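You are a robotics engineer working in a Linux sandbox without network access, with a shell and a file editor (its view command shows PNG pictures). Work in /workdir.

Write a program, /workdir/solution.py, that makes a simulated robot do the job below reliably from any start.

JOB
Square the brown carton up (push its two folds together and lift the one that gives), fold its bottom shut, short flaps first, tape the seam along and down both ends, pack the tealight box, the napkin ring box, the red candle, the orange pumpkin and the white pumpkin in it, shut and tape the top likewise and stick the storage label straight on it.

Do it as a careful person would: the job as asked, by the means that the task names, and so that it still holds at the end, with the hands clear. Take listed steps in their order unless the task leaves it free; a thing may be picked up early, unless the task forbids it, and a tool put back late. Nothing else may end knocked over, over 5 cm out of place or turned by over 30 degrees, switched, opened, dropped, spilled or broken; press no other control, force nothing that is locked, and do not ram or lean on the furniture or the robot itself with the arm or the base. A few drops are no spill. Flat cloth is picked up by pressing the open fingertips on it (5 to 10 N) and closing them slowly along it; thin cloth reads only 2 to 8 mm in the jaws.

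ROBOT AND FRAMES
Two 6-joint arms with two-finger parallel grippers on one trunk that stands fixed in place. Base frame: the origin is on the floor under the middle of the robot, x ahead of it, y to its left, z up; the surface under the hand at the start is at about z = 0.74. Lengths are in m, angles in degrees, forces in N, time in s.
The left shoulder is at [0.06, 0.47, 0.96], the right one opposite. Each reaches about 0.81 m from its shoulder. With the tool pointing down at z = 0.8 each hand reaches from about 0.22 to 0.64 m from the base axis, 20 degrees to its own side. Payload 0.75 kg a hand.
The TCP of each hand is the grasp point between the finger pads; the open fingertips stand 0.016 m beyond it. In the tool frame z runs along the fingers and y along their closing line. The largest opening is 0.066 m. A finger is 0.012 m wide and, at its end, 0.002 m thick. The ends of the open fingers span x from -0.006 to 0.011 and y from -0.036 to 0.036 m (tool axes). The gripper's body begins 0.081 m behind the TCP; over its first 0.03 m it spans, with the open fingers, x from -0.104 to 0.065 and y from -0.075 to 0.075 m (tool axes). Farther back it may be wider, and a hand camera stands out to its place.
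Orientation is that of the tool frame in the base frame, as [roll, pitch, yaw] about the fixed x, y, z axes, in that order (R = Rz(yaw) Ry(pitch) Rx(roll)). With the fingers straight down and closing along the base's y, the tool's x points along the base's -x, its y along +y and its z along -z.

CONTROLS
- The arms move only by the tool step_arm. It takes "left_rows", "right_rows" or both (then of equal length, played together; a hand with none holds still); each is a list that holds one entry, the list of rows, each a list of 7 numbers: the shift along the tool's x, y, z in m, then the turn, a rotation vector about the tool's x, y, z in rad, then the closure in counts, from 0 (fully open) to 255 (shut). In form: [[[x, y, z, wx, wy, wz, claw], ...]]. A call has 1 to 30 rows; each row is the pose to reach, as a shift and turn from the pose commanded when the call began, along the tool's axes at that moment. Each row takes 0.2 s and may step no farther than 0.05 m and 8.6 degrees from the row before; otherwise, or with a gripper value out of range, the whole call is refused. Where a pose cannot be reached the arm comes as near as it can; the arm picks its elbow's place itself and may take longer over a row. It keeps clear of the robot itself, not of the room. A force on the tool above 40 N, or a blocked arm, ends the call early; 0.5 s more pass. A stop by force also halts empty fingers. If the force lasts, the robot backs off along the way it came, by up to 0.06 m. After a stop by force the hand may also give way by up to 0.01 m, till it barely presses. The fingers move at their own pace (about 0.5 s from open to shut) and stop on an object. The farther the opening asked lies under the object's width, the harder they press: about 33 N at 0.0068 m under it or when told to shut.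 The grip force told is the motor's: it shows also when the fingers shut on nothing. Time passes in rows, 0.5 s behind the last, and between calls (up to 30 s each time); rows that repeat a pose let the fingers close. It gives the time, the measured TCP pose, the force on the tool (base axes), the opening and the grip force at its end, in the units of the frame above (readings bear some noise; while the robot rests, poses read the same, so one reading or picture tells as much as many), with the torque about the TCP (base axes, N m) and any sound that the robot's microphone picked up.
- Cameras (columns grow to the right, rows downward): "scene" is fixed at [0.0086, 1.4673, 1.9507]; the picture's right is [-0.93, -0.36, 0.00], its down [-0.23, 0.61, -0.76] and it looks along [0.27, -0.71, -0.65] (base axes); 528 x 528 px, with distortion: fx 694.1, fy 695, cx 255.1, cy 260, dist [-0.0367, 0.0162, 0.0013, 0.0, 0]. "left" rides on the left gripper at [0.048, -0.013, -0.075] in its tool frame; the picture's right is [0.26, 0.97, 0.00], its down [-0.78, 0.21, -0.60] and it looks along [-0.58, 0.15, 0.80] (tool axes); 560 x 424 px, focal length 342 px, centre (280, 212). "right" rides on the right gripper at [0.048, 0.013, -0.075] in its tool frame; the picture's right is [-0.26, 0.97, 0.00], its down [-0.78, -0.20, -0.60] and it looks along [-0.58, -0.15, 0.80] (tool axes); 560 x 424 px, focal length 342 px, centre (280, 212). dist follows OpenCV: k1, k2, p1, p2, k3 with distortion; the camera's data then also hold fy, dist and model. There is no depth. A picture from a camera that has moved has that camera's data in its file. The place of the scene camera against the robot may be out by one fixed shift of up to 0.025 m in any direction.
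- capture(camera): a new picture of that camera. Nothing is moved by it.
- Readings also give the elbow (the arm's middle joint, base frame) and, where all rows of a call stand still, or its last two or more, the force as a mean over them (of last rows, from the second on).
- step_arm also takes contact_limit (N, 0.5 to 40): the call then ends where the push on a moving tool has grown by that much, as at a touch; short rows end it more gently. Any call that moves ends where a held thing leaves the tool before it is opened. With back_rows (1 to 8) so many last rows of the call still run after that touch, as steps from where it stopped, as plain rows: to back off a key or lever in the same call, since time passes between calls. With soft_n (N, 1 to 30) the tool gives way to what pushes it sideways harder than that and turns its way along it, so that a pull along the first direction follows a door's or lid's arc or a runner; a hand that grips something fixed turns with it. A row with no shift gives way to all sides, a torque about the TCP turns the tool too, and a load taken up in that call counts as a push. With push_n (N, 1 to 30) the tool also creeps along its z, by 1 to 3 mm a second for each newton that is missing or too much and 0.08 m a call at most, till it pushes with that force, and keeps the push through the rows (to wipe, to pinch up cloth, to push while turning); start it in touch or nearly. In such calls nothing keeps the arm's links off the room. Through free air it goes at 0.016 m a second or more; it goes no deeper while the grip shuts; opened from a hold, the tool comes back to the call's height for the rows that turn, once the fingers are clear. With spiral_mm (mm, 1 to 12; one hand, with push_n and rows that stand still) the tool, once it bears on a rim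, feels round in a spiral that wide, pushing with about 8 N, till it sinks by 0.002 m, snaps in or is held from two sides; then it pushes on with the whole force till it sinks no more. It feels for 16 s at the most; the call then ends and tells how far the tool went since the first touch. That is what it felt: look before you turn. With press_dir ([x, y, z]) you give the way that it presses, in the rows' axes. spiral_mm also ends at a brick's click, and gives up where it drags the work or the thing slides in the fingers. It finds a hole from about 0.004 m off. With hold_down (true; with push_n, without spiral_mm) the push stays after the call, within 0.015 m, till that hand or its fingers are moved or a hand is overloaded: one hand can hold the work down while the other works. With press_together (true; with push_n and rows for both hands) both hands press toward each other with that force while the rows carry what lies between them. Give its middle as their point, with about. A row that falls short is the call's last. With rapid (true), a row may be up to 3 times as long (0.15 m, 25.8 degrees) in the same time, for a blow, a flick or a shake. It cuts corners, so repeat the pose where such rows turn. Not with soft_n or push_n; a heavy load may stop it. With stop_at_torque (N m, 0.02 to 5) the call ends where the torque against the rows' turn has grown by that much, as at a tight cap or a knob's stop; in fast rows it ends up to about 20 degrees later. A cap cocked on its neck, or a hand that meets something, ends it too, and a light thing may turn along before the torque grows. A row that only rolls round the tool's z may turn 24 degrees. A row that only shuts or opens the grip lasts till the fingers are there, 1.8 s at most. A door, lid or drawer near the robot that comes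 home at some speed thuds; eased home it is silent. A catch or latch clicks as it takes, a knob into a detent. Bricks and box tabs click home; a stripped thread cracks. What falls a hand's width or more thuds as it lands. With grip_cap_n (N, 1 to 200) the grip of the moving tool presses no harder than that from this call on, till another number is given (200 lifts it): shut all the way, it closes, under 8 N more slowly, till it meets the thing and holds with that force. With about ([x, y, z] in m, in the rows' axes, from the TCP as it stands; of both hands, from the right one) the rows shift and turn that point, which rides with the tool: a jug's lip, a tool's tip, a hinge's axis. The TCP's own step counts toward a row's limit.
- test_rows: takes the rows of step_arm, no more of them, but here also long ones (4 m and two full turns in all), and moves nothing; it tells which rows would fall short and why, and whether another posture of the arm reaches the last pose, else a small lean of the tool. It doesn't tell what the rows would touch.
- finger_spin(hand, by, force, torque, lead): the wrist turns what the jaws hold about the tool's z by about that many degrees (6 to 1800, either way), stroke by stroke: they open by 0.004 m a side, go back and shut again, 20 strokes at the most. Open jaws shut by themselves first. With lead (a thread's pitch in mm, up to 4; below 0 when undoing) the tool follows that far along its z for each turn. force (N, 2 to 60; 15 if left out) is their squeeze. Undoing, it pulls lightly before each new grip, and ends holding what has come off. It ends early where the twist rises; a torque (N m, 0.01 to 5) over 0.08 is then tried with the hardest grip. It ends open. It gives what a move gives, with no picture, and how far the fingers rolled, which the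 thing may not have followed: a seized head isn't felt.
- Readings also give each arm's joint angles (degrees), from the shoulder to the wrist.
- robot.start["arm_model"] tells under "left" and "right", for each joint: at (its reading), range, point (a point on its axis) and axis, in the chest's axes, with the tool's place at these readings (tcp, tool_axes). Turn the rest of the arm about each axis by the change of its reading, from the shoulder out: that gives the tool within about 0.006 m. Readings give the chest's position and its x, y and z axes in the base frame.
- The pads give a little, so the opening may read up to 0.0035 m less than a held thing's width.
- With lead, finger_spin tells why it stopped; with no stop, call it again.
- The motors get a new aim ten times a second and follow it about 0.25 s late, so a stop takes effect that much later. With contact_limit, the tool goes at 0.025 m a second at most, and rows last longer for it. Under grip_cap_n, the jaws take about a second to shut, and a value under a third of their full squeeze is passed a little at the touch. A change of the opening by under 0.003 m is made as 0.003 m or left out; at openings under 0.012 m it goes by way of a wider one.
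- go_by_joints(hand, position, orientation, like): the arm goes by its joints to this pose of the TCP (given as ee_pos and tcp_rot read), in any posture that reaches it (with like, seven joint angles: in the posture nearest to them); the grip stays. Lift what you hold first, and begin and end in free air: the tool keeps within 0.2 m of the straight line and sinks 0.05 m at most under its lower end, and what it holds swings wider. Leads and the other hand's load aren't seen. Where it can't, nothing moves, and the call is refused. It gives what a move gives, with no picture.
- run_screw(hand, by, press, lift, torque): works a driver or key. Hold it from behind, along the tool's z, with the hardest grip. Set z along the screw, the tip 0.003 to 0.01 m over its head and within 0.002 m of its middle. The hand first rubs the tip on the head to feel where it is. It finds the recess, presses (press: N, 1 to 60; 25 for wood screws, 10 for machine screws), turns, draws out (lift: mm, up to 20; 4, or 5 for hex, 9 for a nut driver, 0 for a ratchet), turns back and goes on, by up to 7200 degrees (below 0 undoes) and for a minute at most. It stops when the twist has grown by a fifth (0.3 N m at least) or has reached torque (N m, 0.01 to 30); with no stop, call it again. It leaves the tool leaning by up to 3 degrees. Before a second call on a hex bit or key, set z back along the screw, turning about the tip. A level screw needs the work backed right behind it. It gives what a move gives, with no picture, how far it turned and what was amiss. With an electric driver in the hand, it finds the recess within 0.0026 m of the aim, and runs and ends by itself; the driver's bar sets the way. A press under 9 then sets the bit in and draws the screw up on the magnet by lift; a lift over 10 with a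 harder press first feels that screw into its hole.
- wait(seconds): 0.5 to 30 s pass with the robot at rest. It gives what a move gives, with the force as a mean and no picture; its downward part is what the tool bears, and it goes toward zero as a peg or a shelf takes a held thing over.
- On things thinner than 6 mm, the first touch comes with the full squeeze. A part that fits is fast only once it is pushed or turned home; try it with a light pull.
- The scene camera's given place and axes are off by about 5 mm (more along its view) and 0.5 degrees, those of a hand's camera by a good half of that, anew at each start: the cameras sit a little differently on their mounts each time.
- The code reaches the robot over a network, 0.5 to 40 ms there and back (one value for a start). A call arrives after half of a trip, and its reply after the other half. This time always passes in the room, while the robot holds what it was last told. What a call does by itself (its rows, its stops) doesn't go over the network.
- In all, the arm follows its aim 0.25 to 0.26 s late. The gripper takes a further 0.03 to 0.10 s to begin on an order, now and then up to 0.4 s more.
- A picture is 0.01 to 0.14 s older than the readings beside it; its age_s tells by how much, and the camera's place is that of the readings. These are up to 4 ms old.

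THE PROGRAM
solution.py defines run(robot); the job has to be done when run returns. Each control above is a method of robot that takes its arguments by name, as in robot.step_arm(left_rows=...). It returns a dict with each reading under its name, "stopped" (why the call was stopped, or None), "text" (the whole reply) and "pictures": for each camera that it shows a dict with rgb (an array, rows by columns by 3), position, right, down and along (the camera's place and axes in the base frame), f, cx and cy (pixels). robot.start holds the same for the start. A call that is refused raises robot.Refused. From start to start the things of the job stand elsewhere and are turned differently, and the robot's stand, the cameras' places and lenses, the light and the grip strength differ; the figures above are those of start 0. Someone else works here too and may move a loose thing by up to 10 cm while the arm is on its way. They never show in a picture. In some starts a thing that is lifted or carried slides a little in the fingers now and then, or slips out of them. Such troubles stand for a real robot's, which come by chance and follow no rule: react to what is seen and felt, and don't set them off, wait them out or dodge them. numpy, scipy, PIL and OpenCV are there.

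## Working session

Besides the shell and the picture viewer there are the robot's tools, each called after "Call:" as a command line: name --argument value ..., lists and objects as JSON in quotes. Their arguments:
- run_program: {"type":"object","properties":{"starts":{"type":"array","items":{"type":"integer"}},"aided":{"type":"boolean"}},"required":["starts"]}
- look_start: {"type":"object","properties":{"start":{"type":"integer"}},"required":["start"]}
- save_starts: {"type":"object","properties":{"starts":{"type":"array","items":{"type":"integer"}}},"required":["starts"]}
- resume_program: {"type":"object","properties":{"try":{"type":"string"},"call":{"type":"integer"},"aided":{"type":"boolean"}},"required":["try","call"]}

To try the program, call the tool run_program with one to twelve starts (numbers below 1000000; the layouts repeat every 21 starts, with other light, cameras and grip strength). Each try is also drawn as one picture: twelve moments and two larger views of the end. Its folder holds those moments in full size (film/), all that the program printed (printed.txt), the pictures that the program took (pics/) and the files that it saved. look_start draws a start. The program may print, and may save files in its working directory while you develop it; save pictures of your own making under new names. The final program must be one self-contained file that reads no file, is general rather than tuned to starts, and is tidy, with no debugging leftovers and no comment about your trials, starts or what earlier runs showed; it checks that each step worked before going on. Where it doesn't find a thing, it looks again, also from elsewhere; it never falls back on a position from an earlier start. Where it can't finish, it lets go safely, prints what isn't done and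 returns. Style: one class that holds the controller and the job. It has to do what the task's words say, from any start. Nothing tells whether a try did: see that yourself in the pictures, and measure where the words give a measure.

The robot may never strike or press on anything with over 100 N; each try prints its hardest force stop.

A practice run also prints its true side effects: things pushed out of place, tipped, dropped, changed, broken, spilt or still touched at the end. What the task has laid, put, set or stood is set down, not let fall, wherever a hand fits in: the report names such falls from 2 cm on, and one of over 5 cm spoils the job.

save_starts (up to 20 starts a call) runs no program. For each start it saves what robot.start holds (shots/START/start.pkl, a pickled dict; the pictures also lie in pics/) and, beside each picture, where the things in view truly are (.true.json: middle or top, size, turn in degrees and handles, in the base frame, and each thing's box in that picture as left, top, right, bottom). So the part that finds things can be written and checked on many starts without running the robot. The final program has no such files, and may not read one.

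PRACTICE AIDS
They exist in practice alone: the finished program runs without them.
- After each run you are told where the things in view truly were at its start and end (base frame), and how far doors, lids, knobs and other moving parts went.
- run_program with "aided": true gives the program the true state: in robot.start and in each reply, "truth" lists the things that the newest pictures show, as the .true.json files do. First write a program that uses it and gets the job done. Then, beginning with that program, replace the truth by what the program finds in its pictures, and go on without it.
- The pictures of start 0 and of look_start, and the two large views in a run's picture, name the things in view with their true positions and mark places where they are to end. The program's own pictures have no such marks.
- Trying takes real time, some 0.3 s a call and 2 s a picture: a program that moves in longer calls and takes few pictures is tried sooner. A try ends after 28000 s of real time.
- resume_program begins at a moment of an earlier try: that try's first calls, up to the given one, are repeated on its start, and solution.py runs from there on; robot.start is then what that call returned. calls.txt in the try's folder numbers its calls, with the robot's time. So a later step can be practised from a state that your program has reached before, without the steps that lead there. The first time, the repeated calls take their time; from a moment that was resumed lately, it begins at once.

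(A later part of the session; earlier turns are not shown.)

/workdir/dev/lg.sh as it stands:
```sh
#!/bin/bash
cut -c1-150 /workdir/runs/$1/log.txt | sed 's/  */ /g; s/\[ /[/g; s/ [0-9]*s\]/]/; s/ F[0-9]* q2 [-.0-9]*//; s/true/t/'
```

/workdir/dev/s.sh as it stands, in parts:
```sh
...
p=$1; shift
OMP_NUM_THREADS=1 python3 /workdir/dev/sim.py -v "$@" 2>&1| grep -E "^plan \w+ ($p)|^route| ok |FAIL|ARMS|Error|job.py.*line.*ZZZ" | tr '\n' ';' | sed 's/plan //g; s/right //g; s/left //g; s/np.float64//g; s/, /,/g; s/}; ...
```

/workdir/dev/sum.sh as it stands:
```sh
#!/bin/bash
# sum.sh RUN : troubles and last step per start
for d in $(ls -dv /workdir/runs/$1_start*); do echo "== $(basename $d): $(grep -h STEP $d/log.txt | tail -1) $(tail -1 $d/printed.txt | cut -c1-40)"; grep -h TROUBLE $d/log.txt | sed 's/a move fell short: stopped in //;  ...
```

Call:
run_program --starts '[0,1,2,4,8,16]' --aided true

```text
start 0: the program ran to its end; ended at 1818 s after 1019 calls; force stops 0; side effects: none; picture: runs/086_start0/film.png
truly, at the start (base frame, m): brown carton middle [0.428, 0.234, 0.742], turned -93.0 degrees; tealight box middle [0.667, 0.209, 0.758], turned 122.0 degrees; brown carton inside top [0.378, 0.236, 0.828], turned -93.0 degrees; napkin ring box middle [0.525, 0.462, 0.76], turned 131.0 degrees; red candle middle [0.642, 0.418, 0.761], turned 70.0 degrees; orange pumpkin middle [0.35, 0.408, 0.762], turned -89.0 degrees; white pumpkin middle [0.342, 0.518, 0.762], turned -148.0 degrees; storage label middle [0.709, -0.255, 0.815], turned -104.0 degrees; brown carton back bottom flap middle [0.321, 0.069, 0.752], turned to 0.0 degrees (shut 90.0, open 0.0); brown carton back wall middle [0.42, 0.064, 0.752], turned to 178.0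 degrees (shut 90.0, open 0.0); brown carton front bottom flap middle [0.329, 0.239, 0.742], turned to 0.0 degrees (shut 90.0, open 0.0); brown carton back top flap middle [0.519, 0.06, 0.752], turned to 0.0 degrees (shut 90.0, open 0.0); brown carton left bottom flap middle [0.335, 0.273, 0.749], turned to 0.0 degrees (shut 90.0, open 0.0); brown carton left wall middle [0.429, 0.269, 0.749], turned to 2.0 degrees (shut 90.0, open 0.0); brown carton front top flap middle [0.526, 0.229, 0.742], turned to 0.0 degrees (shut 90.0, open 0.0); brown carton left top flap middle [0.524, 0.265, 0.749], turned to 0.0 degrees (shut 90.0, open 0.0)
truly, at the end (base frame, m): brown carton middle [0.45, 0.033, 0.797], turned -55.0 degrees; storage label middle [0.417, 0.006, 0.855], turned 34.0 degrees; red tape gun middle [0.481, -0.246, 0.769], turned 10.0 degrees; brown carton right wall middle [0.45, -0.119, 0.797], turned to 87.8 degrees (shut 90.0, open 0.0); brown carton left top flap middle [0.337, 0.047, 0.849], turned to 90.0 degrees (shut 90.0, open 0.0); brown carton left wall middle [0.311, 0.081, 0.797], turned to 87.8 degrees (shut 90.0, open 0.0); brown carton back top flap middle [0.346, -0.046, 0.853], turned to 90.2 degrees (shut 90.0, open 0.0); brown carton back wall middle [0.311, -0.071, 0.797], turned to 92.2 degrees (shut 90.0, open 0.0)
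truly, parts that move: brown carton back bottom flap turns from 90 (shut) to 0 (open) degrees: 0 at the start, -0.8 to 90.3 on the way, 90 at the end; brown carton back wall turns from 90 (shut) to 0 (open) degrees: 178 at the start, 45 to 178 on the way, 92.2 at the end; brown carton front bottom flap turns from 90 (shut) to 0 (open) degrees: 0 at the start, -0.4 to 90.3 on the way, 90 at the end; brown carton back top flap turns from 90 (shut) to 0 (open) degrees: 0 at the start, -2.5 to 90.3 on the way, 90.2 at the end; brown carton left bottom flap turns from 90 (shut) to 0 (open) degrees: 0 at the start, 0 to 125.9 on the way, 89.7 at the end; brown carton left wall turns from 90 (shut) to 0 (open) degrees: 2 at the start, 2 to 135 on the way, 87.8 at the end; brown carton front top flap turns from 90 (shut) to 0 (open) degrees: 0 at the start, 0 to 90.3 on the way, 90.3 at the end; brown carton left top flap turns from 90 (shut) to 0 (open) degrees: 0 at the start, 0 to 131.2 on the way, 90 at the end
The carton is packed, taped and labelled.

start 1: the program ran to its end; ended at 2254 s after 1248 calls; force stops 1, the hardest at 40 N; side effects: none; picture: runs/086_start1/film.png
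truly, at the start (base frame, m): brown carton middle [0.45, 0.085, 0.742], turned -90.0 degrees; tealight box middle [0.555, 0.48, 0.758], turned -160.0 degrees; brown carton inside top [0.4, 0.085, 0.828], turned -90.0 degrees; napkin ring box middle [0.46, 0.36, 0.76], turned 80.0 degrees; red candle middle [0.641, 0.157, 0.761], turned 159.0 degrees; orange pumpkin middle [0.371, 0.466, 0.762], turned -78.0 degrees; white pumpkin middle [0.514, 0.253, 0.762], turned 175.0 degrees; storage label middle [0.675, -0.34, 0.815], turned -90.0 degrees; brown carton back bottom flap middle [0.351, -0.085, 0.752], turned to 0.0 degrees (shut 90.0, open 0.0); brown carton front bottom flap middle [0.351, 0.085, 0.742], turned to 0.0 degrees (shut 90.0, open 0.0); brown carton back wall middle [0.45, -0.085, 0.752], turned to 178.0 degrees (shut 90.0, open 0.0); brown carton left bottom flap middle [0.355, 0.12, 0.749], turned to 0.0 degrees (shut 90.0, open 0.0); brown carton left wall middle [0.45, 0.12, 0.749], turned to 2.0 degrees (shut 90.0, open 0.0); brown carton back top flap middle [0.549, -0.085, 0.752], turned to 0.0 degrees (shut 90.0, open 0.0); brown carton front top flap middle [0.549, 0.085, 0.742], turned to 0.0 degrees (shut 90.0, open 0.0); brown carton left top flap middle [0.545, 0.12, 0.749], turned to 0.0 degrees (shut 90.0, open 0.0)
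truly, at the end (base frame, m): brown carton middle [0.464, 0.018, 0.797], turned -56.0 degrees; storage label middle [0.675, -0.34, 0.815], turned -90.0 degrees; brown carton right top flap middle [0.437, -0.099, 0.849], turned to 90.0 degrees (shut 90.0, open 0.0); brown carton left wall middle [0.324, 0.067, 0.797], turned to 88.0 degrees (shut 90.0, open 0.0); brown carton right wall middle [0.462, -0.134, 0.797], turned to 88.0 degrees (shut 90.0, open 0.0); brown carton left top flap middle [0.35, 0.032, 0.849], turned to 90.0 degrees (shut 90.0, open 0.0); red tape gun middle [0.428, -0.361, 0.769], turned 8.0 degrees; brown carton back top flap middle [0.359, -0.061, 0.853], turned to 90.2 degrees (shut 90.0, open 0.0); brown carton front top flap middle [0.428, -0.007, 0.853], turned to 90.3 degrees (shut 90.0, open 0.0); brown carton back wall middle [0.324, -0.085, 0.797], turned to 92.0 degrees (shut 90.0, open 0.0); label feeder middle [0.701, -0.34, 0.777], turned -90.0 degrees
truly, parts that move: brown carton back bottom flap turns from 90 (shut) to 0 (open) degrees: 0 at the start, -3.8 to 90.3 on the way, 90 at the end; brown carton front bottom flap turns from 90 (shut) to 0 (open) degrees: 0 at the start, -3.8 to 90.3 on the way, 90 at the end; brown carton back wall turns from 90 (shut) to 0 (open) degrees: 178 at the start, 45 to 178 on the way, 92 at the end; brown carton left bottom flap turns from 90 (shut) to 0 (open) degrees: 0 at the start, 0 to 129.4 on the way, 89.7 at the end; brown carton left wall turns from 90 (shut) to 0 (open) degrees: 2 at the start, 2 to 135 on the way, 88 at the end; brown carton back top flap turns from 90 (shut) to 0 (open) degrees: 0 at the start, -2.5 to 90.3 on the way, 90.2 at the end; brown carton front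 top flap turns from 90 (shut) to 0 (open) degrees: 0 at the start, -0.3 to 90.3 on the way, 90.3 at the end; brown carton left top flap turns from 90 (shut) to 0 (open) degrees: 0 at the start, -2.9 to 132.4 on the way, 90 at the end
Not done: tape the top and put the gun back; stick the label on; bring the hands clear.

start 2: the program ran to its end; ended at 303 s after 193 calls; force stops 0; side effects: none; picture: runs/086_start2/film.png
truly, at the start (base frame, m): brown carton middle [0.5, -0.015, 0.742], turned -90.0 degrees; tealight box middle [0.458, 0.287, 0.758], turned 24.0 degrees; brown carton inside top [0.45, -0.015, 0.828], turned -90.0 degrees; napkin ring box middle [0.707, 0.177, 0.76], turned -99.0 degrees; red candle middle [0.455, 0.159, 0.761], turned -153.0 degrees; orange pumpkin middle [0.454, 0.38, 0.762], turned 103.0 degrees; white pumpkin middle [0.367, 0.191, 0.762], turned 41.0 degrees; storage label middle [0.725, -0.44, 0.815], turned -90.0 degrees; brown carton front bottom flap middle [0.401, -0.015, 0.742], turned to 0.0 degrees (shut 90.0, open 0.0); brown carton left bottom flap middle [0.405, 0.02, 0.749], turned to 0.0 degrees (shut 90.0, open 0.0); brown carton back bottom flap middle [0.401, -0.185, 0.752], turned to 0.0 degrees (shut 90.0, open 0.0); brown carton left wall middle [0.5, 0.02, 0.749], turned to 2.0 degrees (shut 90.0, open 0.0); brown carton back wall middle [0.5, -0.185, 0.752], turned to 178.0 degrees (shut 90.0, open 0.0); brown carton left top flap middle [0.595, 0.02, 0.749], turned to 0.0 degrees (shut 90.0, open 0.0); brown carton front top flap middle [0.599, -0.015, 0.742], turned to 0.0 degrees (shut 90.0, open 0.0); brown carton back top flap middle [0.599, -0.185, 0.752], turned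 to 0.0 degrees (shut 90.0, open 0.0)
truly, at the end (base frame, m): brown carton middle [0.542, 0.057, 0.742], turned -104.0 degrees; tealight box middle [0.458, 0.287, 0.758], turned 24.0 degrees; brown carton inside top [0.494, 0.07, 0.829], turned -104.0 degrees; napkin ring box middle [0.71, 0.183, 0.76], turned -101.0 degrees; red candle middle [0.468, 0.221, 0.761], turned -149.0 degrees; orange pumpkin middle [0.454, 0.38, 0.762], turned 103.0 degrees; white pumpkin middle [0.367, 0.191, 0.762], turned 41.0 degrees; storage label middle [0.725, -0.44, 0.815], turned -90.0 degrees; brown carton left wall middle [0.551, 0.092, 0.749], turned to 2.0 degrees (shut 90.0, open 0.0); brown carton left bottom flap middle [0.459, 0.115, 0.748], turned to 0.3 degrees (shut 90.0, open 0.0); brown carton left top flap middle [0.643, 0.068, 0.748], turned to 0.3 degrees (shut 90.0, open 0.0); brown carton back wall middle [0.5, -0.107, 0.752], turned to 178.0 degrees (shut 90.0, open 0.0); brown carton front bottom flap middle [0.446, 0.082, 0.742], turned to 0.0 degrees (shut 90.0, open 0.0); brown carton right top flap middle [0.583, -0.165, 0.745], turned to -0.0 degrees (shut 90.0, open 0.0); brown carton front top flap middle [0.638, 0.033, 0.742], turned to -0.0 degrees (shut 90.0, open 0.0); brown carton back bottom flap middle [0.404, -0.083, 0.751], turned to 0.3 degrees (shut 90.0, open 0.0)
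truly, parts that move: brown carton front bottom flap turns from 90 (shut) to 0 (open) degrees: 0 at the start, 0 to 0 on the way, 0 at the end; brown carton left bottom flap turns from 90 (shut) to 0 (open) degrees: 0 at the start, 0 to 0.4 on the way, 0.3 at the end; brown carton back bottom flap turns from 90 (shut) to 0 (open) degrees: 0 at the start, 0 to 0.3 on the way, 0.3 at the end; brown carton left wall turns from 90 (shut) to 0 (open) degrees: 2 at the start, 2 to 2.1 on the way, 2 at the end; brown carton back wall turns from 90 (shut) to 0 (open) degrees: 178 at the start, 178 to 178 on the way, 178 at the end; brown carton left top flap turns from 90 (shut) to 0 (open) degrees: 0 at the start, 0 to 0.3 on the way, 0.3 at the end; brown carton front top flap turns from 90 (shut) to 0 (open) degrees: 0 at the start, 0 to 0 on the way, -0 at the end; brown carton back top flap turns from 90 (shut) to 0 (open) degrees: 0 at the start, 0 to 0.3 on the way, 0.3 at the end
Not done: square the carton up; stand it bottom up; fold the bottom's short flaps; fold the bottom's long flaps; tape the bottom and put the gun back; lay it down; set it upright; pack the tealight box; pack the napkin ring box; pack the red candle; pack the orange pumpkin; pack the white pumpkin; fold the top's short flaps; fold the top's long flaps; tape the top and put the gun back; stick the label on; bring the hands clear.

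start 4: the program ran to its end; ended at 1907 s after 1109 calls; force stops 0; side effects: none; picture: runs/086_start4/film.png
truly, at the start (base frame, m): brown carton middle [0.326, 0.064, 0.742], turned -86.0 degrees; tealight box middle [0.476, 0.435, 0.758], turned 132.0 degrees; brown carton inside top [0.277, 0.06, 0.828], turned -86.0 degrees; napkin ring box middle [0.307, 0.352, 0.76], turned 16.0 degrees; red candle middle [0.655, 0.123, 0.761], turned 97.0 degrees; orange pumpkin middle [0.438, 0.31, 0.762], turned 76.0 degrees; white pumpkin middle [0.571, 0.2, 0.762], turned 41.0 degrees; storage label middle [0.646, -0.39, 0.815], turned -91.0 degrees; brown carton back wall middle [0.34, -0.105, 0.752], turned to 178.0 degrees (shut 90.0, open 0.0); brown carton back top flap middle [0.438, -0.097, 0.752], turned to 0.0 degrees (shut 90.0, open 0.0); brown carton back bottom flap middle [0.241, -0.113, 0.752], turned to 0.0 degrees (shut 90.0, open 0.0); brown carton left wall middle [0.324, 0.099, 0.749], turned to 2.0 degrees (shut 90.0, open 0.0); brown carton front top flap middle [0.425, 0.072, 0.742], turned to 0.0 degrees (shut 90.0, open 0.0); brown carton front bottom flap middle [0.228, 0.057, 0.742], turned to 0.0 degrees (shut 90.0, open 0.0); brown carton left top flap middle [0.418, 0.107, 0.749], turned to 0.0 degrees (shut 90.0, open 0.0); brown carton left bottom flap middle [0.229, 0.092, 0.749], turned to 0.0 degrees (shut 90.0, open 0.0)
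truly, at the end (base frame, m): brown carton middle [0.452, 0.022, 0.797], turned -57.0 degrees; storage label middle [0.646, -0.39, 0.815], turned -91.0 degrees; brown carton right top flap middle [0.423, -0.095, 0.849], turned to 90.0 degrees (shut 90.0, open 0.0); red tape gun middle [0.404, -0.344, 0.769], turned 12.0 degrees; brown carton right wall middle [0.448, -0.13, 0.797], turned to 87.7 degrees (shut 90.0, open 0.0); brown carton left top flap middle [0.339, 0.038, 0.849], turned to 90.0 degrees (shut 90.0, open 0.0); brown carton left wall middle [0.314, 0.073, 0.797], turned to 87.7 degrees (shut 90.0, open 0.0); brown carton back top flap middle [0.347, -0.055, 0.853], turned to 90.3 degrees (shut 90.0, open 0.0); brown carton front top flap middle [0.416, -0.002, 0.853], turned to 90.3 degrees (shut 90.0, open 0.0); brown carton back wall middle [0.311, -0.079, 0.797], turned to 92.3 degrees (shut 90.0, open 0.0); label feeder middle [0.672, -0.39, 0.777], turned -91.0 degrees
truly, parts that move: brown carton back wall turns from 90 (shut) to 0 (open) degrees: 178 at the start, 51.6 to 178 on the way, 92.3 at the end; brown carton back top flap turns from 90 (shut) to 0 (open) degrees: 0 at the start, -2.5 to 90.3 on the way, 90.3 at the end; brown carton back bottom flap turns from 90 (shut) to 0 (open) degrees: 0 at the start, -16.1 to 90.3 on the way, 90 at the end; brown carton left wall turns from 90 (shut) to 0 (open) degrees: 2 at the start, 2 to 128.4 on the way, 87.7 at the end; brown carton front top flap turns from 90 (shut) to 0 (open) degrees: 0 at the start, -0.7 to 90.3 on the way, 90.3 at the end; brown carton front bottom flap turns from 90 (shut) to 0 (open) degrees: 0 at the start, -12.9 to 90.3 on the way, 90 at the end; brown carton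 left top flap turns from 90 (shut) to 0 (open) degrees: 0 at the start, 0 to 127 on the way, 90 at the end; brown carton left bottom flap turns from 90 (shut) to 0 (open) degrees: 0 at the start, 0 to 118.5 on the way, 89.7 at the end
Not done: tape the top and put the gun back; stick the label on; bring the hands clear.

start 8: the program ran to its end; ended at 255 s after 177 calls; force stops 0; side effects: decor carton is still touched; decor carton right is still touched; decor carton back is still touched; decor carton left is still touched; picture: runs/086_start8/film.png
truly, at the start (base frame, m): brown carton middle [0.499, -0.054, 0.742], turned -92.0 degrees; tealight box middle [0.321, 0.159, 0.758], turned -178.0 degrees; brown carton inside top [0.449, -0.052, 0.828], turned -92.0 degrees; napkin ring box middle [0.411, 0.26, 0.76], turned -88.0 degrees; red candle middle [0.46, 0.365, 0.761], turned -110.0 degrees; orange pumpkin middle [0.515, 0.259, 0.762], turned 2.0 degrees; white pumpkin middle [0.437, 0.158, 0.762], turned -142.0 degrees; storage label middle [0.682, -0.48, 0.815], turned -76.0 degrees; brown carton front bottom flap middle [0.4, -0.05, 0.742], turned to 0.0 degrees (shut 90.0, open 0.0); brown carton left bottom flap middle [0.405, -0.015, 0.749], turned to 0.0 degrees (shut 90.0, open 0.0); brown carton back bottom flap middle [0.394, -0.22, 0.752], turned to 0.0 degrees (shut 90.0, open 0.0); brown carton right bottom flap middle [0.397, -0.255, 0.745], turned to -0.0 degrees (shut 90.0, open 0.0); brown carton left wall middle [0.5, -0.019, 0.749], turned to 2.0 degrees (shut 90.0, open 0.0); brown carton back wall middle [0.493, -0.224, 0.752], turned to 178.0 degrees (shut 90.0, open 0.0); brown carton left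 top flap middle [0.595, -0.022, 0.749], turned to 0.0 degrees (shut 90.0, open 0.0); brown carton front top flap middle [0.597, -0.057, 0.742], turned to 0.0 degrees (shut 90.0, open 0.0)
truly, at the end (base frame, m): brown carton middle [0.527, -0.01, 0.748], turned -92.0 degrees; tealight box middle [0.321, 0.159, 0.758], turned -178.0 degrees; brown carton inside top [0.476, -0.006, 0.834], turned -92.0 degrees; napkin ring box middle [0.411, 0.26, 0.76], turned -88.0 degrees; red candle middle [0.46, 0.365, 0.761], turned -110.0 degrees; orange pumpkin middle [0.515, 0.259, 0.762], turned 2.0 degrees; white pumpkin middle [0.437, 0.158, 0.762], turned -142.0 degrees; storage label middle [0.682, -0.48, 0.815], turned -76.0 degrees; brown carton right wall middle [0.521, -0.215, 0.76], turned to 2.0 degrees (shut 90.0, open 0.0); brown carton left wall middle [0.528, 0.025, 0.754], turned to 2.0 degrees (shut 90.0, open 0.0); brown carton back wall middle [0.522, -0.18, 0.765], turned to 178.0 degrees (shut 90.0, open 0.0); brown carton right bottom flap middle [0.426, -0.213, 0.759], turned to 0.0 degrees (shut 90.0, open 0.0); brown carton right top flap middle [0.616, -0.218, 0.761], turned to 0.0 degrees (shut 90.0, open 0.0); brown carton left bottom flap middle [0.433, 0.027, 0.753], turned to 0.2 degrees (shut 90.0, open 0.0); brown carton left top flap middle [0.622, 0.022, 0.755], turned to 0.2 degrees (shut 90.0, open 0.0); red tape gun middle [0.413, -0.422, 0.769], turned 22.0 degrees
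truly, parts that move: brown carton front bottom flap turns from 90 (shut) to 0 (open) degrees: 0 at the start, 0 to 0.1 on the way, 0.1 at the end; brown carton left bottom flap turns from 90 (shut) to 0 (open) degrees: 0 at the start, 0 to 0.2 on the way, 0.2 at the end; brown carton back bottom flap turns from 90 (shut) to 0 (open) degrees: 0 at the start, 0 to 0.4 on the way, 0.4 at the end; brown carton right bottom flap turns from 90 (shut) to 0 (open) degrees: -0 at the start, -0 to 0.1 on the way, 0 at the end; brown carton left wall turns from 90 (shut) to 0 (open) degrees: 2 at the start, 2 to 2 on the way, 2 at the end; brown carton back wall turns from 90 (shut) to 0 (open) degrees: 178 at the start, 178 to 178 on the way, 178 at the end; brown carton left top flap turns from 90 (shut) to 0 (open) degrees: 0 at the start, 0 to 0.2 on the way, 0.2 at the end; brown carton front top flap turns from 90 (shut) to 0 (open) degrees: 0 at the start, 0 to 0 on the way, -0 at the end
Not done: square the carton up; stand it bottom up; fold the bottom's short flaps; fold the bottom's long flaps; tape the bottom and put the gun back; lay it down; set it upright; pack the tealight box; pack the napkin ring box; pack the red candle; pack the orange pumpkin; pack the white pumpkin; fold the top's short flaps; fold the top's long flaps; tape the top and put the gun back; stick the label on; bring the hands clear.

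start 16: the program ran to its end; ended at 320 s after 238 calls; force stops 10, the hardest at 68 N; side effects: decor carton left is still touched; picture: runs/086_start16/film.png
truly, at the start (base frame, m): tealight box middle [0.561, -0.016, 0.758], turned -138.0 degrees; brown carton inside top [0.285, 0.22, 0.828], turned -90.0 degrees; napkin ring box middle [0.564, 0.511, 0.76], turned 162.0 degrees; red candle middle [0.63, 0.305, 0.761], turned 127.0 degrees; orange pumpkin middle [0.373, 0.469, 0.762], turned -108.0 degrees; white pumpkin middle [0.544, 0.411, 0.762], turned 179.0 degrees; storage label middle [0.665, -0.176, 0.815], turned -82.0 degrees; brown carton left wall middle [0.334, 0.255, 0.749], turned to 2.0 degrees (shut 90.0, open 0.0); brown carton left top flap middle [0.429, 0.255, 0.749], turned to 0.0 degrees (shut 90.0, open 0.0); brown carton left bottom flap middle [0.239, 0.255, 0.749], turned to 0.0 degrees (shut 90.0, open 0.0); brown carton back wall middle [0.335, 0.05, 0.752], turned to 178.0 degrees (shut 90.0, open 0.0); brown carton back bottom flap middle [0.236, 0.05, 0.752], turned to 0.0 degrees (shut 90.0, open 0.0); brown carton right bottom flap middle [0.24, 0.014, 0.745], turned to -0.0 degrees (shut 90.0, open 0.0); brown carton front top flap middle [0.433, 0.22, 0.742], turned to 0.0 degrees (shut 90.0, open 0.0); brown carton front bottom flap middle [0.236, 0.219, 0.742], turned to 0.0 degrees (shut 90.0, open 0.0); brown carton back top flap middle [0.434, 0.051, 0.752], turned to 0.0 degrees (shut 90.0, open 0.0)
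truly, at the end (base frame, m): brown carton middle [0.349, 0.18, 0.742], turned -87.0 degrees; tealight box middle [0.547, 0.227, 0.758], turned -158.0 degrees; brown carton inside top [0.299, 0.177, 0.828], turned -87.0 degrees; napkin ring box middle [0.564, 0.511, 0.76], turned 162.0 degrees; red candle middle [0.63, 0.305, 0.761], turned 127.0 degrees; orange pumpkin middle [0.373, 0.469, 0.762], turned -108.0 degrees; white pumpkin middle [0.544, 0.411, 0.762], turned 179.0 degrees; storage label middle [0.665, -0.176, 0.815], turned -82.0 degrees; brown carton back wall middle [0.359, 0.012, 0.774], turned to 170.5 degrees (shut 90.0, open 0.0); brown carton right bottom flap middle [0.266, -0.03, 0.756], turned to 0.5 degrees (shut 90.0, open 0.0); brown carton back bottom flap middle [0.26, 0.007, 0.774], turned to -0.4 degrees (shut 90.0, open 0.0); brown carton left wall middle [0.347, 0.216, 0.76], turned to 9.5 degrees (shut 90.0, open 0.0); brown carton left bottom flap middle [0.252, 0.211, 0.76], turned to 0.0 degrees (shut 90.0, open 0.0); brown carton left top flap middle [0.442, 0.221, 0.76], turned to 0.0 degrees (shut 90.0, open 0.0); brown carton back top flap middle [0.457, 0.018, 0.774], turned to 0.0 degrees (shut 90.0, open 0.0); brown carton front bottom flap middle [0.25, 0.174, 0.742], turned to 0.5 degrees (shut 90.0, open 0.0)
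truly, parts that move: brown carton left wall turns from 90 (shut) to 0 (open) degrees: 2 at the start, 2 to 46.3 on the way, 9.5 at the end; brown carton left top flap turns from 90 (shut) to 0 (open) degrees: 0 at the start, 0 to 0 on the way, 0 at the end; brown carton left bottom flap turns from 90 (shut) to 0 (open) degrees: 0 at the start, 0 to 0.3 on the way, 0 at the end; brown carton back wall turns from 90 (shut) to 0 (open) degrees: 178 at the start, 133.7 to 178 on the way, 170.5 at the end; brown carton back bottom flap turns from 90 (shut) to 0 (open) degrees: 0 at the start, -0.5 to 0 on the way, -0.4 at the end; brown carton right bottom flap turns from 90 (shut) to 0 (open) degrees: -0 at the start, -0.2 to 0.9 on the way, 0.5 at the end; brown carton front top flap turns from 90 (shut) to 0 (open) degrees: 0 at the start, 0 to 0.7 on the way, 0.6 at the end; brown carton front bottom flap turns from 90 (shut) to 0 (open) degrees: 0 at the start, 0 to 0.6 on the way, 0.5 at the end
Not done: square the carton up; stand it bottom up; fold the bottom's short flaps; fold the bottom's long flaps; tape the bottom and put the gun back; lay it down; set it upright; pack the tealight box; pack the napkin ring box; pack the red candle; pack the orange pumpkin; pack the white pumpkin; fold the top's short flaps; fold the top's long flaps; tape the top and put the gun back; stick the label on; bring the hands clear.
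```

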